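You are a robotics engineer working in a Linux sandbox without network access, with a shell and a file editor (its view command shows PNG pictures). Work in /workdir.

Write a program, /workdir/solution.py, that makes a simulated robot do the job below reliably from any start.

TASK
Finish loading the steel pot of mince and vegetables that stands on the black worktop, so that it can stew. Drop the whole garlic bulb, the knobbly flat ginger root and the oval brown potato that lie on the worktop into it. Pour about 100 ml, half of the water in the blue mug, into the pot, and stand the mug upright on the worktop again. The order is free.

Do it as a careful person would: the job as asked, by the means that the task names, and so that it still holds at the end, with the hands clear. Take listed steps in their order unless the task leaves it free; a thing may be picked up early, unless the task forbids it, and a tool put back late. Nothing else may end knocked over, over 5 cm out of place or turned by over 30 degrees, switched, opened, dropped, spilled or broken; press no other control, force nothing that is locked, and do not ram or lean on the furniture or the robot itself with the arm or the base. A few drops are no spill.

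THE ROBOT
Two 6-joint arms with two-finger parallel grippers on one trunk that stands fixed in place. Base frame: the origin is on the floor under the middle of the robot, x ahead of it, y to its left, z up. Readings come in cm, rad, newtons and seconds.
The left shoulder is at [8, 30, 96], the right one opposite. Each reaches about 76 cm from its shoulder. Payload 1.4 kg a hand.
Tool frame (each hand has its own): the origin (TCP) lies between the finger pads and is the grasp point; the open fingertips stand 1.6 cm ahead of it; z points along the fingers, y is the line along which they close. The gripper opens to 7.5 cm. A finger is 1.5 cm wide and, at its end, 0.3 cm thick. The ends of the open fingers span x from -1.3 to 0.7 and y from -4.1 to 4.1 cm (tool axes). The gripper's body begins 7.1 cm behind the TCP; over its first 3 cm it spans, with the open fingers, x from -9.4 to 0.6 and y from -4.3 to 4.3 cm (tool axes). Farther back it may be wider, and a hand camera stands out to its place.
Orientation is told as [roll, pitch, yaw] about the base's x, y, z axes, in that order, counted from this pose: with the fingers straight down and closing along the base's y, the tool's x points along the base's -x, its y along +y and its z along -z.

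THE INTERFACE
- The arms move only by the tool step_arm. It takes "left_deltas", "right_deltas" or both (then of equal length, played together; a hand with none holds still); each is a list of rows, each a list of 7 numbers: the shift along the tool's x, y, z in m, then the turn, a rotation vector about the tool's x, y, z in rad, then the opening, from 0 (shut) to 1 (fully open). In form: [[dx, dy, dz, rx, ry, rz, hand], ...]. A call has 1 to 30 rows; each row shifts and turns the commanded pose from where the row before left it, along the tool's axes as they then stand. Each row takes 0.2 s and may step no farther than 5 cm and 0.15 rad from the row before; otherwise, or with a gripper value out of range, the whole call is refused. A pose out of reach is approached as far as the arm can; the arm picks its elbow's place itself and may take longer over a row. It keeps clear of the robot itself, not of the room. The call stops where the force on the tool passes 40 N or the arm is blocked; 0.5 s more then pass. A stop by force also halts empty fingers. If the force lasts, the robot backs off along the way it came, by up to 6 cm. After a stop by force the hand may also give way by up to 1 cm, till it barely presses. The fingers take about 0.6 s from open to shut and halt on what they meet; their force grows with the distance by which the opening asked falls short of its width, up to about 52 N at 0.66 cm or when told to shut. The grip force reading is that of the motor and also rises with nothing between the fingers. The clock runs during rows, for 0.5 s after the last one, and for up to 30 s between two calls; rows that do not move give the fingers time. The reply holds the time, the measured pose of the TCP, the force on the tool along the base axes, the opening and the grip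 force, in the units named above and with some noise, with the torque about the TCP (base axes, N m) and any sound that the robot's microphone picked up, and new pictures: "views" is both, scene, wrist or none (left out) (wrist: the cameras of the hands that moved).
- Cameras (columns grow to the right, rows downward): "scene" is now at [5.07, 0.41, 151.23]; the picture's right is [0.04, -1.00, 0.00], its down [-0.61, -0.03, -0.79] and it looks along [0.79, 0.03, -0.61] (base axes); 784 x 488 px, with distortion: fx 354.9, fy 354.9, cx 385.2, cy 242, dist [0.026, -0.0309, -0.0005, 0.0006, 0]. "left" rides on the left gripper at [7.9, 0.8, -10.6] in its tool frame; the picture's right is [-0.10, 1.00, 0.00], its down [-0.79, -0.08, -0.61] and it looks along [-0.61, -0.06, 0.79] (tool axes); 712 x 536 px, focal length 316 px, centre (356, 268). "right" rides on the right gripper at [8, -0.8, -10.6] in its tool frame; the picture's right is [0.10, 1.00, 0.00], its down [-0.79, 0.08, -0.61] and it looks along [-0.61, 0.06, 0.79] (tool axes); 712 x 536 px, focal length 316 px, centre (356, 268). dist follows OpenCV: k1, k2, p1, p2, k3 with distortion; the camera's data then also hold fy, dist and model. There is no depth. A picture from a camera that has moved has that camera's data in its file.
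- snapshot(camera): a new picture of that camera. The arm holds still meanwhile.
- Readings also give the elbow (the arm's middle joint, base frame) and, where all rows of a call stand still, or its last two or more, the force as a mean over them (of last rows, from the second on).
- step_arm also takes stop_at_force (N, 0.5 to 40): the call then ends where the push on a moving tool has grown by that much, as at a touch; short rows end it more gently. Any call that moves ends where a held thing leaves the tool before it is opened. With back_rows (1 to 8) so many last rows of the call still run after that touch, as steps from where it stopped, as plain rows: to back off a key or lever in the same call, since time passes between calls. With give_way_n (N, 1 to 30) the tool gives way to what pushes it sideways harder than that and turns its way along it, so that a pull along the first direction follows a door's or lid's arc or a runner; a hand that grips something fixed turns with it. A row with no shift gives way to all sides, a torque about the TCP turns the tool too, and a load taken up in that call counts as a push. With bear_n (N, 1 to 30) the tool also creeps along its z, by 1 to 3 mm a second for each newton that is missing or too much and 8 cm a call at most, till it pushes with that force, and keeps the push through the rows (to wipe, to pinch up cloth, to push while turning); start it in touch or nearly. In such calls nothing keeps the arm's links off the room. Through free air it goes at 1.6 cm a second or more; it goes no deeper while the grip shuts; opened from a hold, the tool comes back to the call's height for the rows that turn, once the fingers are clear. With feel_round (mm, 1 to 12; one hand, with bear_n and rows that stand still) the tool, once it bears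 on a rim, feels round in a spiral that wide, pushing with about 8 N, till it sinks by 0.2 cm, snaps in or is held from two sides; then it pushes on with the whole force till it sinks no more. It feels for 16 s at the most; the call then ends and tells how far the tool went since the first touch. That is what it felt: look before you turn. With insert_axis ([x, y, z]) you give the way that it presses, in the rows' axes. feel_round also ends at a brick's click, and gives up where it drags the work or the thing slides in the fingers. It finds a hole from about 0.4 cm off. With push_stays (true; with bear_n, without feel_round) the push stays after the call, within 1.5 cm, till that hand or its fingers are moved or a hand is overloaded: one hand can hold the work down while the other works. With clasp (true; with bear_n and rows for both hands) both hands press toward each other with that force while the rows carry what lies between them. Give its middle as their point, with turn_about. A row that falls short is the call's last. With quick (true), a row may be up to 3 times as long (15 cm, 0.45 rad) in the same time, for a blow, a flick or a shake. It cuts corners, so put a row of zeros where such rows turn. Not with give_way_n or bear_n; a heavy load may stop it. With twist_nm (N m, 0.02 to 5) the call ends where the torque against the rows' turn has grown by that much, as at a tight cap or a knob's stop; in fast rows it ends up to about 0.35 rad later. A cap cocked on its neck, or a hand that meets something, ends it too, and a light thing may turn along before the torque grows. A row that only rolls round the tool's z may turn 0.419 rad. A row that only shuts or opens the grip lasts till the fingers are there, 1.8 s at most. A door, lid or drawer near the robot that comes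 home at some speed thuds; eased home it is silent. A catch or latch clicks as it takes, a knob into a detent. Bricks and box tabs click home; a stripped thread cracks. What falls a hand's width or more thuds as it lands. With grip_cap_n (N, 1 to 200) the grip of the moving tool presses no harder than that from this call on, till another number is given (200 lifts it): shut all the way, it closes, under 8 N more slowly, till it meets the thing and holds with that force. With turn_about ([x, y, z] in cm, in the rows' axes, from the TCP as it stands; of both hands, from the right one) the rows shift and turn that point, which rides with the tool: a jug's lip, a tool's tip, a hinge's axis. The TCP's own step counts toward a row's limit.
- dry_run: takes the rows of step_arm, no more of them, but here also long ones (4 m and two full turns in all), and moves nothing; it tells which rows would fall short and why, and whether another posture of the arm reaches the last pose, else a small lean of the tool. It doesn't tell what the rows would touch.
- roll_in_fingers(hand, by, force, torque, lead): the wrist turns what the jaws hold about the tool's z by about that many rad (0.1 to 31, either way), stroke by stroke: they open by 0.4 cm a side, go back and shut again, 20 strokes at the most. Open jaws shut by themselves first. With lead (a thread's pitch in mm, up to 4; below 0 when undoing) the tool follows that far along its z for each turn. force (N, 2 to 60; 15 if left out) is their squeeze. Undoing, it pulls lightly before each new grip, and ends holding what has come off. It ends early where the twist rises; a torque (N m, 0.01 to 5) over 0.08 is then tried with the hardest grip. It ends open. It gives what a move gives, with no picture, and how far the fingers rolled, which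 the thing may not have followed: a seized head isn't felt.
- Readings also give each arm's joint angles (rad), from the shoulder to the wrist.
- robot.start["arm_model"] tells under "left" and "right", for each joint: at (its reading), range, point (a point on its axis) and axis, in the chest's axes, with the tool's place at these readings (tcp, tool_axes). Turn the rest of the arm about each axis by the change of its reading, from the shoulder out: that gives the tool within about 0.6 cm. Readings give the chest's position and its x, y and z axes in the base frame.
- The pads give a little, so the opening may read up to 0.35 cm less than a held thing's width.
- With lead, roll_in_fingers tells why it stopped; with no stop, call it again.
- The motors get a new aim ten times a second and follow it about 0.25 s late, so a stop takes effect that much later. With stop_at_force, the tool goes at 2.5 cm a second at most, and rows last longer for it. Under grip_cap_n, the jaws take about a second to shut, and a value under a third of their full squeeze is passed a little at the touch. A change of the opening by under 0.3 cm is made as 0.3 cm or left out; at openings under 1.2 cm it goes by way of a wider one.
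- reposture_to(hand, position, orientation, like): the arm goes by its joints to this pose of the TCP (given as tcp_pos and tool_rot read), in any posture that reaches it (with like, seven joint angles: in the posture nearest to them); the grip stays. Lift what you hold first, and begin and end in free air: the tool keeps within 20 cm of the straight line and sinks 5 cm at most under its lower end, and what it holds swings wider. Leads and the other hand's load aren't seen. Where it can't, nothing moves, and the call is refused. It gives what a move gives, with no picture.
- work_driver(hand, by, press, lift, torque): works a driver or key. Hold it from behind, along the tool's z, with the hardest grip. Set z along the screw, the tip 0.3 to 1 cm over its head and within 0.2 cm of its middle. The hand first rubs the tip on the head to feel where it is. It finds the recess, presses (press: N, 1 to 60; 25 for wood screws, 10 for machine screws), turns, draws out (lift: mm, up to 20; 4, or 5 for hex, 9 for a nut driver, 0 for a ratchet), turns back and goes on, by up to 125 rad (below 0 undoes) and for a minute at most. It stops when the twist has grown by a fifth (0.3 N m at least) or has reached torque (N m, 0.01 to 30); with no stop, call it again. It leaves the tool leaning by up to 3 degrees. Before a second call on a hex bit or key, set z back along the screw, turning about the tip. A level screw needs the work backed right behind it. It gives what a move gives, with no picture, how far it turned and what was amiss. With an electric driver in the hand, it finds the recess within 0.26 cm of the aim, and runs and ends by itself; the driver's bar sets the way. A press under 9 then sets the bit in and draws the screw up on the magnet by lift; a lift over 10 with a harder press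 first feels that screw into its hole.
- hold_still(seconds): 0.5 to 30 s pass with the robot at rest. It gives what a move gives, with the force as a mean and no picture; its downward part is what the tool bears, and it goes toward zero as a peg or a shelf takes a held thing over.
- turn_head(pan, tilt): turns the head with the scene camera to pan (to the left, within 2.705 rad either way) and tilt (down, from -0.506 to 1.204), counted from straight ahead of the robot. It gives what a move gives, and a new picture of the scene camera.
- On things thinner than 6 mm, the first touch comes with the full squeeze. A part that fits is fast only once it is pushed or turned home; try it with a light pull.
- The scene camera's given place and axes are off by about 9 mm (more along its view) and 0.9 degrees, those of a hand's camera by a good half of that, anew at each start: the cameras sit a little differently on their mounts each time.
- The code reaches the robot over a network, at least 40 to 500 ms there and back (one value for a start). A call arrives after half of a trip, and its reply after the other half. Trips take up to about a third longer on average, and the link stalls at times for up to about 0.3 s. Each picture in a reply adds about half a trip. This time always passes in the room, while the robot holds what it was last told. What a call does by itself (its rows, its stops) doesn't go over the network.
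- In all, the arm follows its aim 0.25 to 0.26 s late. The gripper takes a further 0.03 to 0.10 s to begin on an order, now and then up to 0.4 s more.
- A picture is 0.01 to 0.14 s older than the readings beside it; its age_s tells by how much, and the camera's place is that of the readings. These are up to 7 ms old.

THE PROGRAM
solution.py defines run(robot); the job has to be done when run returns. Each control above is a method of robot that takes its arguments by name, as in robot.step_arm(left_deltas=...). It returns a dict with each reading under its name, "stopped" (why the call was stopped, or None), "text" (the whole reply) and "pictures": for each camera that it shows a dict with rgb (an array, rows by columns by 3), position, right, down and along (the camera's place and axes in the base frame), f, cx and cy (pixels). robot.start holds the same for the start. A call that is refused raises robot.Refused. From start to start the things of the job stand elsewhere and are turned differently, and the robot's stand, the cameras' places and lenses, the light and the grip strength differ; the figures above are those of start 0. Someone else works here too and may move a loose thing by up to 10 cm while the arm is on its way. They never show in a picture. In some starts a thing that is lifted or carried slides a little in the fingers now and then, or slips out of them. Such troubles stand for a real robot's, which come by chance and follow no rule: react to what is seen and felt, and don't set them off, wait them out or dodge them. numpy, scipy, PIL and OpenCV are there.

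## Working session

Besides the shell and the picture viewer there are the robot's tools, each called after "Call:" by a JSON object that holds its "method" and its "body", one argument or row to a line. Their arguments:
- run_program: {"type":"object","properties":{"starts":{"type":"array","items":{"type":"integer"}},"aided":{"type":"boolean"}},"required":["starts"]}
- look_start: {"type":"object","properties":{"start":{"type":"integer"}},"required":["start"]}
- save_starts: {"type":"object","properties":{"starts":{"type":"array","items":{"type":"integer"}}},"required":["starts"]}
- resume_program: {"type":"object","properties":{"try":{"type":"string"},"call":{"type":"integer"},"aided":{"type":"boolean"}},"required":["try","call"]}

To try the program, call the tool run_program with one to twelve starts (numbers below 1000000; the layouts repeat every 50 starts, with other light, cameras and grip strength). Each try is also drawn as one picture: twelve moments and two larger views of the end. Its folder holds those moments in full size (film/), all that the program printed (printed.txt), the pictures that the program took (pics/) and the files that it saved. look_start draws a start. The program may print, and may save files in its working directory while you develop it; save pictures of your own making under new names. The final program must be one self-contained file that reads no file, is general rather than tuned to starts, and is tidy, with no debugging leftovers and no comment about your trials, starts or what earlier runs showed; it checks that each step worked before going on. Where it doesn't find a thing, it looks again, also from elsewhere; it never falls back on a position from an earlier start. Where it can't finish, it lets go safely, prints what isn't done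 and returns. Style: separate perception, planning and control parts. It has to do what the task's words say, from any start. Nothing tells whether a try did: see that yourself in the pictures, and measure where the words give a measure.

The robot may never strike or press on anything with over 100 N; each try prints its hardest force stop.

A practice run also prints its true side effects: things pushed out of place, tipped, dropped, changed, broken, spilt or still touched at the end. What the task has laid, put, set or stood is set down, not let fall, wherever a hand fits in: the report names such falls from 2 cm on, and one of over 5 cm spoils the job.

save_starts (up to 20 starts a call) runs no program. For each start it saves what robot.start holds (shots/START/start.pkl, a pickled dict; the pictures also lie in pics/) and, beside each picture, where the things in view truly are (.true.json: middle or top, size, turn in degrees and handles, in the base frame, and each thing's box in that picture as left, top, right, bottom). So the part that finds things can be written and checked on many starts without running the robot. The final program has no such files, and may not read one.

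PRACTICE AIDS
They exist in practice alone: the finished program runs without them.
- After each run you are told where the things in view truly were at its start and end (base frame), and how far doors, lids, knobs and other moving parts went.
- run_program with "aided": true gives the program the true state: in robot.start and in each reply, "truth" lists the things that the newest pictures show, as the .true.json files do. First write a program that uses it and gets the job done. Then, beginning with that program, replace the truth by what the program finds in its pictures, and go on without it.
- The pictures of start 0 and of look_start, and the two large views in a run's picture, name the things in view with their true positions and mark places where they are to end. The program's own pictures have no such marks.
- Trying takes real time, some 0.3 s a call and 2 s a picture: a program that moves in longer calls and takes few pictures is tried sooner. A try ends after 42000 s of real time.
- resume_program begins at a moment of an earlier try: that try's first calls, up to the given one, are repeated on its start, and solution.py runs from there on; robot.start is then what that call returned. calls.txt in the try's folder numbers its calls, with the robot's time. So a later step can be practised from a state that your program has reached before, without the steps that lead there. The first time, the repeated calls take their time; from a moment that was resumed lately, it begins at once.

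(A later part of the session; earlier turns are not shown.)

```bash
cd /workdir; diff src_v5/40_perception.py src/40_perception.py | grep -n -A12 'colour_spots' | head -70; for s in 45 73 46; do echo == $s; grep -v '  learn' runs/024_start$s/dbg.txt > /tmp/d$s.txt; done; sed -n '/water 20/,$p' /tmp/d45.txt | grep -v 'go lag' | head -50 | cut -c1-200; grep -B3 -A3 'not shut' /tmp/d73.txt | cut -c1-220; grep -B8 -A1 'POT MOVED' /tmp/d46.txt | cut -c1-200; ls runs/024*/inputs.pkl
```

```text
17:< def colour_spots(view, image, height, size, count, allowed=None):
18----
19:> def colour_spots(view, image, height, size, count, allowed=lambda places: True):
20-309c315
21-<     seen = np.maximum(view.lookup(image, places + height * UP), 0)
22----
23->     seen = np.maximum(view.lookup(image, places + height * UP), 0) * allowed(places)
24-312,313d317
25-<     if allowed is not None:
26-<         peaks &= allowed(places)
27-353c357
28-<     thing, share = fit_outline(view, thing, standing_freedoms(thing.shape, 1.5), (0.7, 0.4, 0.3))
29----
30->     thing, share = fit_outline(view, thing, standing_freedoms(1.5, not thing.shape.is_round), (0.7, 0.4, 0.3))
31-379,380c383,395
== 45
== 73
== 46
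[102|280s] water 205 depth 3.58
[102|280s] pour rating right 37.9 wrist offset 1.3
[103|291s]   go r [ 61.2 -18.2 104.8] err [-0.08 -0.08 -0.48] dq [-0.1  0.1  0.6 -0.1 -0.   0. ] lead [-0.   0.  -0.  -0.1 -0.  -0. ] w 3.6
[105|294s]   go r [ 62.9 -17.5 103.3] err [-0.09 -0.01  0.28] dq [ 0.  -0.5  0.5 -0.3 -0.1 -0.2] lead [-0.   0.  -0.  -0.1 -0.  -0. ] w 3.6
[107|297s]   go r [ 65.7 -16.3  99.6] err [-0.04 -0.11  0.33] dq [-0.2 -0.8  1.1 -0.8  0.3  0. ] lead [-0.   0.  -0.  -0.1 -0.  -0. ] w 3.6
[108|298s]   go r [ 65.8 -16.3  99.6] err [ 0.02 -0.09  0.29] dq [-0.2 -0.8  1.1 -1.   0.3  0. ] lead [ 0.1  0.6 -0.8  0.4 -0.2 -0. ] w 3.6
[109|299s]   go r [ 65.9 -16.2  99.3] err [ 0.08  0.03 -0.05] dq [ 0.1  0.1 -0.1 -0.2 -0.3 -0.2] lead [ 0.2  1.1 -1.6  1.1 -0.4 -0. ] w 3.6
[109|299s] reached mug right q [10.9 49.5 42.5 38.5  8.6  7.3] cost 3.26 width 0.7 pitch 50.0
[110|301s] shut 1.22 51.1
[110|301s] TAKEN mug right w 1.22 home [ 66.41 -19.58  92.  ] -54.0 truth ([68.8, -21.8, 96.8], -57.0, 0)
[111|302s] held: moved [-0.06  0.26 -0.18] [-0.6  1.7  0.7] depth 2.87 w 1.22 tilt 1.1 centre [ 67.69 -20.98  96.95] truth {'centre': [68.8, -21.8, 96.8], 'tilt': 0}
[113|307s]   go r [ 65.2 -16.7 100.6] err [ 0.09 -0.07 -1.14] dq [ 0.   1.5 -1.   0.9 -0.4  0.1] lead [ 0.2  1.  -1.4  1.  -0.4 -0. ] w 0.96
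[114|308s]   go r [ 65.2 -16.7 101.6] err [ 0.06 -0.06 -0.11] dq [ 0.   0.5 -0.9  0.6 -0.4  0.1] lead [ 0.2 -0.1 -0.7  0.3 -0.1 -0.1] w 0.95
[115|309s] held: moved [-0.08 -0.22 -0.13] [ 0.6 -7.5 -0.8] depth 2.96 w 0.95 tilt 6.9 centre [ 67.2  -21.28  98.7 ] truth {'centre': [68.5, -21.8, 98.3], 'tilt': 6}
[116|316s]   go r [ 57.4  -3.8 102.5] err [-0.11 -0.11  0.75] dq [-0.1 -0.8  0.1  0.1  0.2 -0.1] lead [ 0.1 -0.  -0.4  0.2 -0.1 -0.1] w 0.91
[117|316s] held: moved [-0.   -0.08 -0.08] [-0.4 -2.6  0.4] depth 3.00 w 0.91 tilt 3.2 centre [60.63 -7.92 99.58] truth {'centre': [62.2, -8.5, 99.5], 'tilt': 2}
[118|319s]   go r [ 57.6  -3.8 101.4] err [-0.12 -0.12  0.88] dq [-0.1 -1.5  1.1 -0.5  0.3 -0. ] lead [ 0.1 -0.  -0.3  0.2 -0.  -0.1] w 0.91
[119|320s]   go r [ 57.7  -3.7 100.6] err [-0.06 -0.01  0.14] dq [ 0.1  0.9 -2.1  1.5 -0.2  0. ] lead [ 0.2  1.  -1.1  0.5 -0.2 -0.1] w 0.91
[120|322s]   go r [57.8 -3.6 99.7] err [0.11 0.07 0.19] dq [ 0.1  0.5 -1.2  0.5 -0.2  0.2] lead [ 0.1  0.8 -0.8  0.4 -0.2 -0. ] w 0.91
[121|324s]   go r [57.7 -3.7 99.5] err [-0.03  0.   -0.03] dq [ 0.1  0.4 -0.8  0.6 -0.1  0.1] lead [ 0.1  0.8 -0.8  0.4 -0.2 -0. ] w 0.91
[125|328s] opened at [-11.59 -15.27   7.47] w 3.61
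[126|332s]   go r [ 54.1  -5.2 103.4] err [ 0.06  0.05 -1.04] dq [-0.   0.9  0.3 -0.   0.2  0.1] lead [ 0.1  0.6 -0.6  0.3 -0.1 -0. ] w 3.61
[127|337s]   go r [ 26.2 -41.9 110.8] err [ 0.08 -0.01  0.01] dq [-0.   0.1 -0.1 -0.1  0.2  0.3] lead [ 0.   0.2 -0.3  0.1 -0.1 -0. ] w 3.61
[128|338s] survey {'pot': (69.2, 11.5, 90), 'mug': (59.3, -6.8, -39), 'oil bo': (81.4, -19.3, 0)} in pot {'potato': (66.6, 9.6), 'ginger': (65.4, 15.1), 'garlic': (59.2, 11.1)}
[129|345s]   go r [ 58.9  -5.2 109.5] err [-0.03 -0.12 -0.02] dq [-0.1 -0.3  0.4 -0.1  0.2 -0.1] lead [ 0.   0.1 -0.1  0.  -0.  -0. ] w 7.5
[130|346s] water 205 depth 3.58
[130|346s] pour rating right 34.9 wrist offset 1.1
[131|353s]   go r [ 53.3  -6.5 105.4] err [ 0.11 -0.16 -0.37] dq [-0.2  0.2  0.4 -0.3  0.2  0.1] lead [ 0.  0. -0.  0. -0. -0.] w 3.6
[133|356s]   go r [ 54.8  -5.5 103.5] err [-0.2  -0.15  0.04] dq [-0.1 -0.4  0.4  0.2  0.2 -0. ] lead [ 0.  0. -0.  0. -0. -0.] w 3.6
[135|359s]   go r [57.9 -3.7 99.8] err [-0.16 -0.18 -0.02] dq [-0.2 -0.6  1.1 -0.5  0.5  0. ] lead [ 0.  0. -0.  0. -0. -0.] w 3.6
[136|360s]   go r [58.1 -3.5 99.8] err [ 0.02 -0.04  0.08] dq [-0.2 -0.2  0.4 -0.5  0.4 -0.1] lead [ 0.2  0.5 -0.8  0.4 -0.3 -0. ] w 3.6
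[136|360s] reached mug right q [25.6 33.7 71.2 19.9  3.8  2.4] cost 4.1 width 0.7 pitch 55.0
[137|362s] shut 1.18 50.7
[137|362s] TAKEN mug right w 1.18 home [59.2  -6.71 92.  ] -33.0 truth ([62.2, -8.2, 96.8], -37.0, 0)
[138|363s] held: moved [-0.08  0.06 -0.21] [-0.1 -1.   0.2] depth 2.15 w 1.18 tilt 1.0 centre [60.93 -7.66 96.63] truth {'centre': [62.2, -8.2, 96.8], 'tilt': 0}
[140|368s] STOPPED stopped in row 13 (right hand): the held thing left the tool; the commanded pose is now the measured one
[140|368s] MISHAP the right arm was stopped (stopped in row 13 (right hand): the held thing left the tool; the commanded pose is now the measured one)
[144|372s] opened at [-10.87 -15.13  13.44] w 3.6
[145|376s]   go r [ 54.4  -6.  110.1] err [ 0.19  0.06 -0.3 ] dq [-0.   0.5 -0.1 -0.2  0.  -0.2] lead [0. 0. 0. 0. 0. 0.] w 3.6
[146|381s]   go r [ 26.2 -41.9 110.7] err [-0.   -0.03  0.03] dq [ 0.1  0.1 -0.2  0.1 -0.2 -0. ] lead [0. 0. 0. 0. 0. 0.] w 3.6
[147|382s] survey {'pot': (69.1, 11.4, 90), 'mug': (58.4, -5.8, -45), 'oil bo': (81.4, -19.3, 0)} in pot {'potato': (66.6, 9.6), 'ginger': (65.4, 15.1), 'garlic': (59.2, 11.1)}
[148|390s]   go r [ 59.2  -5.9 109.3] err [-0.08 -0.06  0.41] dq [-0.1 -0.7  0.6 -0.5  0.3 -0. ] lead [0. 0. 0. 0. 0. 0.] w 7.5
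[149|390s] water 203 depth 3.62
[149|390s] pour rating right 24.4 wrist offset 1.1
[149|390s] pour rating left 9.6 wrist offset -2.0
[150|400s]   go r [ 26.3 -42.  110.7] err [ 0.11 -0.09 -0.01] dq [-0.   0.4 -0.2 -0.  -0.   0.2] lead [0. 0. 0. 0. 0. 0.] w 7.5
[151|406s]   go l [ 51.9  -4.  105.8] err [-0.18  0.07  0.15] dq [-0.  -0.3 -0.   0.5 -0.1 -0.3] lead [-0.  0. -0. -0.  0. -0.] w 3.59
[153|409s]   go l [ 53.5  -6.  103.3] err [-0.18  0.04 -0.02] dq [ 0.  -0.1  0.   0.5 -0.5 -0.5] lead [-0.  0. -0. -0.  0. -0.] w 3.59
[155|412s]   go l [56.4 -9.  99.8] err [-0.26  0.08  0.13] dq [-0.  -0.8  1.1 -0.1 -0.3 -0.7] lead [-0.  0. -0. -0.  0. -0.] w 3.59
[156|414s]   go l [56.7 -9.1 99.7] err [-0.01 -0.04  0.04] dq [-0.   0.1 -0.2  0.1 -0.1 -0.2] lead [ 0.   0.6 -0.8  0.1  0.2  0.5] w 3.59
[37|118s] reached ginger root left q [-57.7  38.7  76.3  29.4  52.2  48. ] cost 1.8 width 6.6 pitch 60.0
[38|120s] shut 2.2 50.2
[38|120s] TAKEN ginger root left w 2.2 home [43.29 -8.25 91.99] -0.1 truth ([46.7, -7.9, 93.7], 6.0, 8)
[38|120s] MISHAP the fingers have not shut on the ginger root as they should
[42|126s] opened at [-12.04 -15.26   1.69] w 7.49
[43|128s]   go l [38.7 -9.1 95.4] err [-0.2  -0.15 -0.74] dq [-0.2  0.6  0.3 -0.3 -0.4 -0. ] lead [-0.   0.2 -0.1  0.  -0.1 -0. ] w 7.49
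[44|134s]   go l [ 26.6  42.2 111.1] err [-0.06 -0.04  0.01] dq [-0.1 -0.3  0.2 -0.1  0.1  0.2] lead [-0.   0.1 -0.   0.  -0.  -0. ] w 7.49
[26|79s]   go r [33.6 -7.9 97.1] err [-0.01  0.06  0.05] dq [-0.1  0.1 -0.4  0.6  0.3  0. ] lead [0. 0. 0. 0. 0. 0.] w 7.49
[28|83s]   go r [36.6 -7.5 95.3] err [-0.12 -0.03  0.02] dq [ 0.2 -0.  -0.3  0.9 -0.4 -0.3] lead [0. 0. 0. 0. 0. 0.] w 7.49
[30|87s]   go r [39.8 -7.2 93.4] err [-0.05 -0.11 -0.1 ] dq [ 0.   0.1 -0.2  0.6 -0.2  0. ] lead [0. 0. 0. 0. 0. 0.] w 7.49
[30|87s] reached ginger root right q [ 42.    0.2 133.4  -8.4 -28.8 -18.3] cost 4.2 width 6.6 pitch 60.0
[31|89s] shut 6.47 57.4
[31|89s] TAKEN ginger root right w 6.47 home [39.99 -7.03 92.  ] 0.4 truth ([40.1, -7.9, 93.4], 0.0, 0)
[32|92s]   go r [38.9 -7.4 94.6] err [-0.18 -0.01 -0.66] dq [ 0.   0.8 -0.1  0.7  0.3 -0.2] lead [0. 0. 0. 0. 0. 0.] w 6.47
[33|97s]   go r [ 41.1   4.9 132.5] err [ 0.23  0.03 -0.75] dq [-0.3  0.4  0.1  1.   0.3 -0.2] lead [0. 0. 0. 0. 0. 0.] w 6.47
[34|98s] POT MOVED [0.35 1.75]
[34|98s] MISHAP the pot has been movedls: cannot access 'runs/024*/inputs.pkl': No such file or directory
```

```bash
cd /workdir; cat /tmp/grab.log | tail -20; ps aux | grep -E "grab|python" | head; ls; ls runs | tail -20; wc -l src/*.py
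```

```text
agent    10832  0.0  0.0   3528  2412 ?        S    09:10   0:00 xargs -P 2 -n 1 python3 dev/grab.py
agent    10906  0.0  0.0   4320  2656 ?        S    09:11   0:00 grep -E grab|python
dev
pics
runs
shots
solution.py
src
src_v1
src_v2
src_v3
src_v4
src_v5
src_v6
start0
view
023_start38
023_start50
023_start64
023_start68
023_start70
023_start71
023_start72
023_start73
024_start39
024_start40
024_start41
024_start42
024_start43
024_start44
024_start45
024_start46
024_start47
024_start48
024_start49
024_start73
   17 src/00_head.py
  102 src/10_geometry.py
  150 src/20_things.py
  127 src/30_robot.py
  514 src/40_perception.py
  398 src/50_planning.py
  214 src/60_control.py
  480 src/70_job.py
 2002 total
```

```bash
cd /workdir; cat src/00_head.py src/20_things.py; cat src/70_job.py
```

```text
"""Load a stew pot: put in the garlic, the ginger and the potato, and pour in 100 ml from the mug.

The parts, in order: geometry, models of the things and of the robot, perception, planning, control,
the skills that join these three, and the job itself. Lengths are in cm, angles in rad and volumes in ml;
places are in the base frame unless another is named.
"""
import math
from dataclasses import dataclass, replace
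from functools import cached_property, partial

import cv2
import numpy as np
from scipy import ndimage
from scipy.optimize import brentq, least_squares
from scipy.spatial.transform import Rotation


# ======================================================================================
# Models of the things
# ======================================================================================

WORKTOP_Z = 92.0
NO_BALLS = np.zeros((0, 4))
GENTLE_SQUEEZE, FULL_SQUEEZE = 30.0, 200.0


@dataclass(frozen=True, eq=False)
class Shape:
    """Balls (x, y, z, radius) over the thing's foot, and for a vessel its round wall."""
    name: str
    height: float
    balls: np.ndarray
    radius: float = 0.0
    wall: float = 0.0
    filled_to: float = 0.0
    colour: str = ""
    is_round: bool = True
    squeeze: float = FULL_SQUEEZE


@dataclass(frozen=True)
class Hold:
    """A place where a food can be pinched: the point between the jaws, the direction along them, the width.

    Where the jaws meet two knobs, spread is the distance between the knobs' middles.
    """
    point: tuple
    along: float
    width: float
    spread: float = 0.0
    cost: float = 0.0


@dataclass(frozen=True, eq=False)
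class Food(Shape):
    holds: tuple = ()


@dataclass(frozen=True, eq=False)
class Thing:
    shape: Shape
    pose: Pose

    @property
    def position(self):
        return self.pose.position

    @property
    def top(self):
        return self.position + self.shape.height * self.pose.z

    @cached_property
    def balls(self):
        return np.c_[self.pose.carry(self.shape.balls[:, :3]), self.shape.balls[:, 3]]


def standing(shape, position, yaw=0.0):
    return Thing(shape, Pose(np.asarray(position, float), about(UP, yaw)))


def overturned(food):
    holds = [replace(hold, point=food.height * UP + np.multiply(hold.point, [1, -1, -1]), along=-hold.along)
             for hold in food.holds]
    return replace(food, balls=food.balls * [1, -1, -1, 1] + [0, 0, food.height, 0], holds=tuple(holds))


GARLIC = Food(
    "garlic bulb", 5.1,
    np.vstack([np.c_[0.62 * bearing(round_angles(6))[:, :2], np.full((6, 2), 2.12)],
               [[0, 0, 3.3, 1.1], [0, 0, 4.7, 0.4]]]),
    colour="white", squeeze=GENTLE_SQUEEZE, holds=(Hold((0, 0, 2.2), 0.0, 5.4),))
POTATO = Food(
    "potato", 5.3,
    np.array([[-1.67, -0.69, 2.2, 2.38], [-1.34, 1.21, 2.62, 2.04], [1.5, -0.36, 2.85, 2.66],
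              [0.63, 0.52, 3.05, 2.46], [-2.02, 0.29, 2.32, 2.46], [2.0, -0.13, 2.98, 2.34],
              [-0.24, -0.51, 2.56, 2.69], [-0.6, 1.06, 2.82, 2.15], [-2.45, -0.51, 2.4, 1.95],
              [-2.18, 0.65, 2.4, 2.22], [2.27, -0.58, 2.92, 2.14], [1.85, 0.66, 3.05, 2.01]]),
    colour="tan", is_round=False, squeeze=GENTLE_SQUEEZE, holds=(Hold((-0.3, 0, 2.6), 0.0, 6.4),))
GINGER = Food(
    "ginger root", 2.8,
    np.vstack([[[-3.5, -0.59, 1.38, 1.16]],
               chain([-2.55, -0.68, 1.38, 1.36], [0.68, -0.46, 1.38, 1.26], 4),
               chain([1.5, -0.55, 1.38, 1.33], [3.15, -0.73, 1.38, 1.46], 3),
               chain([-0.79, 0.57, 1.38, 1.23], [0.17, 2.08, 1.38, 1.2], 3),
               chain([2.38, 0.62, 1.38, 0.71], [3.61, 1.5, 1.38, 1.04], 3),
               chain([0.7, -1.73, 1.38, 0.84], [0.8, -2.3, 1.38, 0.97], 2)]),
    colour="tan", is_round=False,
    holds=(Hold((0.47, -0.02, 1.38), 0.14, 6.6, 4.4),
           Hold((3.34, 0.18, 1.38), -0.21, 4.8, 2.3, 4.0), Hold((1.8, 1.8, 1.38), 1.4, 5.7, 3.5, 4.0),
           *(Hold((-3.0, -0.64, 1.38), skew, 2.7, cost=6.0 + 2.5 * abs(skew)) for skew in (-0.4, 0.0, 0.4))))
FOODS = (POTATO, GINGER, GARLIC)

POT = Shape(
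    "pot", 10.7,
    np.array([[side * x, y, 8.3, 0.7] for side in (-1, 1)
              for x, y in [(14.6, -3.7), (15.8, -3.6), (14.6, 3.7), (15.8, 3.6)]
              + [(16.5, y) for y in np.linspace(-2.8, 2.8, 5)]]),
    radius=13.9, wall=1.0, filled_to=3.5)
MUG = Shape(
    "mug", 9.5,
    np.array([[x, 0, z, 0.7] for x, z in [(4.4, 7.6), (5.4, 7.8), (6.4, 7.3), (7.0, 6.3), (7.0, 5.1),
                                          (6.5, 4.0), (5.6, 3.1), (4.5, 2.6)]]),
    radius=3.9, wall=0.4, filled_to=5.5, colour="blue")
BOTTLE = Shape("oil bottle", 27.3, NO_BALLS, radius=4.4, wall=4.4, filled_to=27.3)

MUG_WHITE_RADIUS = 3.72
MUG_FOOT = (3.5, 0.2)
MUG_INNER_RADIUS = 3.5
MUG_INNER_DEPTH = 8.9
MUG_MASS = 0.3


def water_at_depth(depth):
    """The water in the upright mug when its surface lies this far under the rim."""
    return math.pi * MUG_INNER_RADIUS ** 2 * (MUG_INNER_DEPTH - depth)


def depth_of_water(water):
    return MUG_INNER_DEPTH - water / (math.pi * MUG_INNER_RADIUS ** 2)


def water_kept(tilt):
    """The most water that stays in the mug at this tilt."""
    across = np.linspace(-MUG_INNER_RADIUS, MUG_INNER_RADIUS, 201)
    chord = 2 * np.sqrt(MUG_INNER_RADIUS ** 2 - across ** 2)
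    column = np.maximum(MUG_INNER_DEPTH - (across + MUG_INNER_RADIUS) * math.tan(tilt), 0)
    return float((chord * column).sum() * (across[1] - across[0]))


def tilt_keeping(water):
    return brentq(lambda tilt: water_kept(tilt) - np.clip(water, 10, 330), 0, 1.5)


def mug_load(held, water):
    """The centre of mass of a held mug, and its mass."""
    return np.r_[held.pose.carry(3.8 * UP[None])[0], MUG_MASS + water / 1000]


def carried_balls(thing):
    """Balls that cover a thing, in its own frame."""
    if thing.shape is not MUG:
        return thing.shape.balls
    ring = 2.9 * bearing(round_angles(10))
    rings = [np.c_[ring + z * UP, np.full(10, 1.1)] for z in (1.0, 4.7, 8.5)]
    return np.vstack(rings + [MUG.balls])


# ======================================================================================
# Skills: keeping track of the scene, and handling things in it
# ======================================================================================

HEAD_VIEWS = [(-0.05, 0.85), (-0.45, 0.8), (0.35, 0.8), (-0.1, 0.65), (-0.1, 1.05)]
LEAST_PINCH_DEPTH = 1.3
HOVER = 2.3


class Scene:
    """The things on the worktop and the foods in the pot, as last seen."""

    def __init__(self, robot):
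        self.robot = robot
        self.things, self.in_pot = {}, {}
        self.pot_view = self.pot_aim = None
        self.front = math.inf       # the worktop reaches at least this far toward the robot
        self.edge = -math.inf       # and at most this far

    @property
    def pot(self):
        return self.things[POT.name]

    def obstacles(self, without=None):
        return [thing for name, thing in {**self.things, **self.in_pot}.items() if name != without]

    def note(self, thing):
        if thing is not None:
            self.things[thing.shape.name] = thing
            if isinstance(thing.shape, Food):
                self.front = min(self.front, thing.position[0])

    def survey(self, enough):
        """Find everything anew with the head, from further angles till enough() holds. Returns whether it does."""
        last_pot, self.things = self.things.get(POT.name), {}
        for aim in HEAD_VIEWS:
            view = head_view(self.robot, *aim)
            if POT.name not in self.things:
                self.note(find_pot(view, last_pot))
                self.pot_view, self.pot_aim = view, aim
            for shape, find in ((MUG, find_mug), (BOTTLE, find_bottle)):
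                self.note(self.things.get(shape.name) or find(view))
            if POT.name in self.things:
                self.edge = min(find_worktop_edge(self.pot_view, self.pot), self.front)
                for food in FOODS:
                    if food.name not in {**self.things, **self.in_pot}:
                        self.note(find_food(view, food, self.pot, list(self.things.values())))
                if enough():
                    return True
        if POT.name not in self.things:
            raise Mishap("the pot is not to be seen")
        return False

    def check_pot(self):
        moved = find_moved_pot(head_view(self.robot, *self.pot_aim), self.pot)
        if moved is not None:
            self.note(moved)
            raise Mishap("the pot has been moved")


class Hand:
    """What one arm can do among the things of the scene."""

    def __init__(self, arm, scene):
        self.arm, self.linkage, self.scene = arm, arm.linkage, scene
        self.held = None        # the thing in the fingers, in the tool frame
        self.home = None        # that thing as it stood
        self.grip = None
        self.way_out = None     # the postures through which it has been lifted and carried
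        self.water = 0.0
        sign = self.linkage.sign
        self.rest = self.linkage.joints(Pose(np.array([27.0, 42.0 * sign, 111.0]), tool_axes(0.5 * sign, 0.6)))

    # ---- the empty hand ----

    def wake(self):
        """Raise the hand from where it starts, calibrate its camera against the tiles and rest it."""
        arm = self.arm
        x, y, z = arm.tool.position
        raised = Pose(np.array([x - 3.0, y, max(z, 101.0)]), tool_axes(0.0, 0.2))
        arm.follow(straight_path(self.linkage, arm.tool, raised))
        arm.follow(chain(arm.joints, self.rest, 12))
        for heading, pitch in ((0.0, 1.3), (0.25, 1.15), (-0.25, 1.15)):
            facing_wall = Pose(np.array([36.0, 33.0 * self.linkage.sign, 119.0]), tool_axes(heading, pitch))
            arm.follow(chain(arm.joints, self.linkage.joints(facing_wall), 12), rest=1)
            if arm.calibrate_camera():
                break
        arm.follow(chain(arm.joints, self.rest, 12))

    def route(self, goal):
        arm, things = self.arm, self.scene.obstacles()
        riders = riders_with(max(arm.opening, arm.width), self.held)
        if self.held is None:
            return plan_route(self.linkage, arm.joints, goal, riders, things)
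        if self.held.shape is MUG:
            most_tilt = max(tilt_keeping(self.water) - TILT_RESERVE, self.tilt) + 0.01
            penalty = spill_penalty(self.held, self.scene.pot, most_tilt)
        else:
            penalty = swing_penalty(self.held, self.scene.pot)
        return plan_carry(self.linkage, arm.joints, goal, riders, self.held, things, penalty)

    def travel(self, goal):
        self.arm.follow(required(self.route(goal), f"there is no free way for the {self.arm.side} arm"), rest=1)

    def withdraw(self):
        """Bring the hand to its rest; where it is hemmed in, first back along its fingers and up."""
        arm = self.arm
        for _ in range(5):
            off_rest = np.abs(arm.joints - self.rest).max()
            if off_rest < 0.2:
                if off_rest > 0.035:
                    arm.infer_command()
                return
            route = self.route(self.rest)
            if route is None:
                back = self.linkage.joints(arm.tool.shifted(2.0 * UP - 3.0 * arm.tool.z))
                route = chain(arm.joints, self.linkage.clipped(back), 6)
            arm.follow(route, rest=1)
        raise Mishap(f"the {arm.side} arm cannot get back to its rest")

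    def grips(self, thing):
        return plan_grips(self.linkage, thing, self.scene.obstacles(thing.shape.name), self.scene.edge)

    def reach_for(self, thing, grip, stops):
        """Bring the open fingers round a thing, looking and correcting at each stop on the way in.

        How the thing is turned shows best from the first, highest stop.
        """
        arm = self.arm
        arm.opening = grip.opening
        posture = self.linkage.joints(grip.backed_off(stops[0]))
        self.travel(posture)
        for back in (*stops[1:], 0.0):
            arm.settle(posture, 0.8, 2)
            seen = arm.locate(arm.look(), thing, may_turn=back == stops[1])
            self.scene.note(seen)
            grip = nearest_grip(self.grips(seen), grip.pose.shifted(seen.position - thing.position))
            thing, grip = seen, required(grip, f"the {thing.shape.name} cannot be taken as planned")
            arm.opening = grip.opening
            posture = arm.move_straight(grip.backed_off(back))
            if arm.settle(posture, 0.2 if back == 0 else 0.3) > 0.8:
                arm.move_straight(grip.backed_off(stops[0]))
                raise Mishap(f"the fingers did not get round the {thing.shape.name}")
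        return thing, grip

    # ---- holding things ----

    def take(self, thing, grip, stops):
        self.home, self.grip = self.reach_for(thing, grip, stops)
        self.held, self.way_out = Thing(thing.shape, self.arm.tool.inverse() @ self.home.pose), None
        del self.scene.things[thing.shape.name]
        self.arm.shut(thing.shape.squeeze)
        if not 0.55 * self.grip.width < self.arm.width < self.grip.width + 1.2:
            raise Mishap(f"the fingers have not shut on the {thing.shape.name} as they should")

    @property
    def tilt(self):
        return angle_between((self.arm.tool @ self.held.pose).z, UP)

    def is_holding(self):
        return self.arm.width > 0.2

    def check_hold(self):
        if not self.is_holding():
            raise Mishap(f"the {self.held.shape.name} is not in the fingers")

    def lift(self, speed, load=None):
        self.way_out = self.arm.joints[None]
        lifted = (self.home.pose @ self.held.pose.inverse()).shifted(1.4 * UP + 0.9 * self.grip.retreat)
        posture = self.arm.move_straight(lifted, speed, load=load, rest=2)
        self.way_out = posture[None]
        self.check_hold()
        return posture

    def as_standing(self):
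        """The held thing as it would stand on the worktop under the hand, and how far over that it is."""
        pose = self.arm.tool @ self.held.pose
        place = level_part(pose.position) + WORKTOP_Z * UP
        return standing(self.held.shape, place, azimuth(pose.axes[:, 0])), pose.position[2] - WORKTOP_Z

    def bring_home(self):
        """Carry what is held to just over its former place."""
        arm, scene = self.arm, self.scene
        tool, _ = plan_stand(self.linkage, self.held, arm.load, self.home, scene.front, scene.obstacles())
        route = self.route(self.linkage.joints(tool.shifted(HOVER * UP)))
        if route is None:
            reached = np.argmin(length(self.way_out - arm.joints))
            route = np.vstack([arm.joints, self.way_out[reached::-1]])
        arm.follow(route, 9.0, 0.25, rest=2)

    def set_down(self):
        """Stand what is held on the worktop, and hand its weight over."""
        arm = self.arm
        below, height = self.as_standing()
        if height > HOVER + 2.0 or length(below.position - self.home.position) > 3.0:
            self.bring_home()
        if self.held.shape is MUG:
            self.held = self.see_mug() or self.held
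        self.home, height = self.as_standing()
        goal, down = self.home.pose @ self.held.pose.inverse(), arm.joints
        if height > 1.0:
            arm.settle(arm.move_straight(goal.shifted(1.0 * UP), 3.0), 0.3, 3)
        if height > 0.4:
            down = arm.move_straight(goal, 1.5)
        arm.follow(chain(down, down, 2), load=NO_LOAD, rest=2)
        self.home, _ = self.as_standing()

    def clear(self):
        """Set down whatever is still held, draw the fingers off it, and bring the hand to its rest."""
        arm = self.arm
        if self.held is not None:
            if self.way_out is not None and self.is_holding():
                self.set_down()
            self.scene.note(self.home)
            self.held = None
            arm.open(self.grip.opening, 4)
            back = 5.0 if length(arm.tool.position - self.home.top) < 7.0 else 0.0
            arm.move_straight(arm.tool.shifted(back * self.grip.retreat), 4.0, load=NO_LOAD)
        self.withdraw()

    # ---- the foods ----

    def rate_food_grip(self, food):
        """The best grip on a food, and its cost together with that of the way into the pot."""
        for grip in self.grips(food):
            held = Thing(food.shape, grip.pose.inverse() @ food.pose)
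            others = self.scene.obstacles(food.shape.name)
            return grip, grip.cost + 0.3 * plan_release(self.linkage, held, grip.opening, self.scene.pot, others)[1]
        return None, math.inf

    def put_in_pot(self):
        arm, scene, name = self.arm, self.scene, self.held.shape.name
        release, _ = plan_release(self.linkage, self.held, self.grip.opening, scene.pot, scene.obstacles())
        required(release, f"the {name} cannot be brought into the pot")
        self.lift(6.0)
        self.way_out = route = required(self.route(release), f"there is no free way for the {name}")
        highest = np.clip(np.argmax(self.linkage.pose(route).position[:, 2]), 1, len(route) - 2)
        arm.follow(route[:highest + 1])
        self.check_hold()
        scene.check_pot()
        arm.follow(route[highest:], 12.0, rest=1)
        arm.settle(release, 0.5, 2)
        self.check_hold()
        self.held = None
        arm.open(self.grip.opening)

    def look_into_pot(self):
        posture = plan_pot_view(self.linkage, self.arm.mount, self.scene.pot, self.scene.obstacles())
        self.arm.opening = FULL_OPENING
        self.travel(required(posture, "no hand can look into the pot"))
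        return self.arm.look()

    # ---- the mug ----

    def measure_water(self, least, most):
        """Look into the standing mug; this also shows where its handle is."""
        arm, scene = self.arm, self.scene
        arm.opening = FULL_OPENING
        for depth_seen in (9.5, 12.0, 8.0):
            mug = scene.things[MUG.name]
            posture = plan_water_view(self.linkage, arm.mount, mug, scene.obstacles(), depth_seen)
            if posture is not None:
                self.travel(posture)
                arm.settle(posture, 0.6, 1)
                view = arm.look()
                mug = with_mug_handle(view, arm.locate(view, mug))
                scene.note(mug)
                water = find_water(view, mug, least, most)
                if water is not None:
                    return water
        raise Mishap("the water in the mug is not to be seen")

    def rate_mug_grip(self, mug, water, use_cost):
        """Of the best pinch at each pitch and on each side of the mug, the best for a use, and its cost."""
        kinds = {}
        for grip in self.grips(mug):
            side = dot(grip.pose.position - mug.position, grip.pose.axes[:, 1]) > 0
            kinds.setdefault((side, round(float(angle_between(grip.pose.z, -UP)) / 0.1)), grip)
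        choices = [(None, math.inf)]
        for grip in list(kinds.values())[:12]:
            held = Thing(MUG, grip.pose.inverse() @ mug.pose)
            lifting = strain_cost(self.linkage, self.linkage.joints(grip.backed_off(HOVER)), mug_load(held, water))
            choices.append((grip, grip.cost + 0.5 * lifting + use_cost(held)))
        return min(choices, key=lambda choice: choice[1])

    def plan_pour(self, held, waters):
        return plan_pour(self.linkage, held, waters, self.scene.pot, self.scene.obstacles(MUG.name))

    def rate_pour(self, mug, waters):
        return self.rate_mug_grip(mug, waters[0], lambda held: self.plan_pour(held, waters)[1])

    def see_mug(self, just_taken=False):
        """The mug's pose in the hand as the hand's camera shows it now, or None."""
        view = self.arm.look()
        view.camera = self.arm.mount
        return find_held_mug(view, self.held, just_taken)

    def check_mug(self, just_taken=False):
        self.check_hold()
        self.held = required(self.see_mug(just_taken), "the mug does not show in the fingers as it should")
        if dot(self.held.top - FINGERTIP, self.held.pose.z) < LEAST_PINCH_DEPTH:
            raise Mishap("the mug has slid too far down the fingers")

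    def carry_mug(self, tool):
        route = required(self.route(self.linkage.joints(tool)), "there is no free way for the mug")
        self.way_out = np.vstack([self.way_out, route])
        self.arm.follow(route, 9.0, 0.2, rest=2)

    def pick_up_mug(self, mug, grip, water):
        self.water = water
        self.take(mug, grip, (6.0, 3.7))
        self.check_mug(just_taken=True)
        self.scene.check_pot()
        self.arm.settle(self.lift(2.0, mug_load(self.held, water)), 0.4, 3)
        self.check_mug()

    def bring_mug_nearer(self, mug, water):
        """Move the mug to where the other hand can take it, too."""
        scene = self.scene
        place = handover_place(self.linkage, mug, scene.pot, scene.front)

        def stand(held):
            return plan_stand(self.linkage, held, mug_load(held, water), place, scene.front, scene.obstacles(MUG.name))

        grip, _ = self.rate_mug_grip(mug, water, lambda held: stand(held)[1])
        self.pick_up_mug(mug, required(grip, "the mug cannot be taken"), water)
        tool, _ = stand(self.held)
        self.carry_mug(tool.shifted(HOVER * UP))
        self.home, self.way_out = Thing(MUG, tool @ self.held.pose), self.way_out[-1:]

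    def tip(self, pour, tilt, turn_speed):
        """Turn the mug about its lip to this tilt."""
        path = self.linkage.joints(pour.tool(self.held, np.linspace(self.tilt, tilt, 12)), within_reach=True)
        path += np.linspace(1, 0, 12)[:, None] * (self.arm.joints - path[0])
        self.water = min(self.water, water_kept(tilt))
        self.arm.follow(path, 4.0, turn_speed, mug_load(self.held, self.water), rest=2)
        return path[-1]

    def pour(self, mug, grip, waters):
        """Take the mug, which holds the first of two amounts, and tip it over the pot till it keeps the second."""
        arm, scene = self.arm, self.scene
        ready, last = tilt_keeping(waters[0]) - TILT_RESERVE, tilt_keeping(waters[1])
        self.pick_up_mug(mug, grip, waters[0])
        pour = required(self.plan_pour(self.held, waters)[0], "the mug cannot be tipped over the pot")
        self.carry_mug(pour.tool(self.held, ready))
        scene.check_pot()
        self.check_mug()
        if arm.settle(self.tip(pour, ready, 0.1), 0.5, 2) > 2.0:
            raise Mishap("the mug has not come to its place over the pot")
        try:
            self.tip(pour, last - 0.07, 0.09)
            self.check_mug()
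            arm.settle(self.tip(pour, last, 0.05), 0.25, 2)
            arm.wait(3.0)
        finally:
            self.tip(pour, ready, 0.2)
            arm.wait(1.0)


# ======================================================================================
# The job
# ======================================================================================

PORTION = 100.0
PORTION_TOLERANCE = 14.0
CLINGING_WATER = 6.0        # stands above the lip without running off
LIKELY_FILL = (140.0, 280.0)
AWKWARD_POUR = 7.5
HIDDEN_BAND = 10.0          # of the pot's filling, hidden from the head by the near wall or next to that
ROUNDS = 6


class Job:
    """Each step works in rounds: it looks, returns True if its part is done, and else acts."""

    def __init__(self, robot):
        self.scene = Scene(robot)
        self.hands = [Hand(Arm(robot, side), self.scene) for side in ("right", "left")]
        self.patches_before = {}
        self.first_water = None
        self.poured = 0.0
        self.extra = CLINGING_WATER
        self.has_tipped = self.has_moved_mug = False

    def persist(self, step):
        """Run a step, with the hands cleared before each round, till it is done. Returns whether it is."""
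        for _ in range(ROUNDS):
            try:
                for hand in self.hands:
                    hand.clear()
                if step():
                    return True
            except (Mishap, ValueError) as mishap:
                print(f"Looking again: {mishap}.")
        return False

    def nearest_hand(self, thing):
        return min(self.hands, key=lambda hand: length(thing.position - hand.linkage.base))

    def best_hand(self, rate):
        """The hand for which rate gives the cheapest grip, with that grip and its cost."""
        return min(((hand, *rate(hand)) for hand in self.hands), key=lambda choice: choice[2])

    def load_food(self, food):
        scene = self.scene

        def is_found(view, *limits):
            if food.name in self.patches_before:
                patches = patches_in_pot(view, scene.pot, food.colour, *limits)
                seen = find_new_in_pot(self.patches_before[food.name], patches, food, scene.pot)
                if seen is not None:
                    scene.in_pot[food.name] = seen
                    scene.things.pop(food.name, None)
            return food.name in {**scene.things, **scene.in_pot}

        if not scene.survey(lambda: is_found(scene.pot_view)) and food.name in self.patches_before:
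            is_found(self.nearest_hand(scene.pot).look_into_pot(), HIDDEN_BAND, scene.in_pot.values())
        if food.name in scene.in_pot:
            return True
        thing = required(scene.things.get(food.name), f"the {food.name} is not to be seen")
        self.patches_before.pop(food.name, None)
        hand, grip, _ = self.best_hand(lambda hand: hand.rate_food_grip(thing))
        hand.take(thing, required(grip, f"neither hand can take the {food.name}"), (7.0, 3.5))
        self.patches_before[food.name] = patches_in_pot(scene.pot_view, scene.pot, food.colour)
        hand.put_in_pot()
        return False

    def pour_water(self):
        scene = self.scene
        scene.survey(lambda: MUG.name in scene.things)
        nearest = self.nearest_hand(required(scene.things.get(MUG.name), "the mug is not to be seen standing"))
        water = nearest.measure_water(*(LIKELY_FILL if self.first_water is None else (20.0, self.first_water + 20.0)))
        self.first_water = self.first_water or water
        self.poured = self.first_water - water
        if self.poured > PORTION - PORTION_TOLERANCE:
            return True
        if self.has_tipped:
            self.extra += 0.5 * min(PORTION - self.poured, 40.0)
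        self.has_tipped = False
        mug, waters = scene.things[MUG.name], (water, self.first_water - PORTION - self.extra)
        hand, grip, cost = self.best_hand(lambda hand: hand.rate_pour(mug, waters))
        if cost > AWKWARD_POUR and not self.has_moved_mug:
            nearest.bring_mug_nearer(mug, water)
            self.has_moved_mug = True
        elif cost < INFEASIBLE:
            if hand is not nearest:
                nearest.withdraw()
            hand.pour(mug, grip, waters)
            self.has_tipped = True
        else:
            self.has_moved_mug = False
            raise Mishap("the mug cannot be taken so that it pours into the pot")
        return False

    def do(self):
        """Returns what is not done. A part that fails gets a second turn, as the others may have made room."""
        for hand in self.hands:
            hand.wake()
        parts = {f"the {food.name} is not seen in the pot": partial(self.load_food, food) for food in FOODS}
        parts["the water is not poured, or the mug not stood up again"] = self.pour_water
        for _ in range(2):
            parts = {fault: step for fault, step in parts.items() if not self.persist(step)}
        undone = list(parts)
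        if self.poured > PORTION + 2 * PORTION_TOLERANCE:
            undone.append(f"too much water has left the mug (about {self.poured:.0f} ml)")
        if not self.persist(lambda: True):
            undone.append("the hands are not clear")
        return undone


def run(robot):
    job = Job(robot)
    try:
        undone = job.do()
    except Mishap as mishap:
        undone = [f"nothing is loaded, as {mishap}"]
    if undone:
        print("Not done: " + "; ".join(undone) + ".")
    else:
        print(f"Done: the three foods are in the pot, and about {job.poured:.0f} ml of water.")
```

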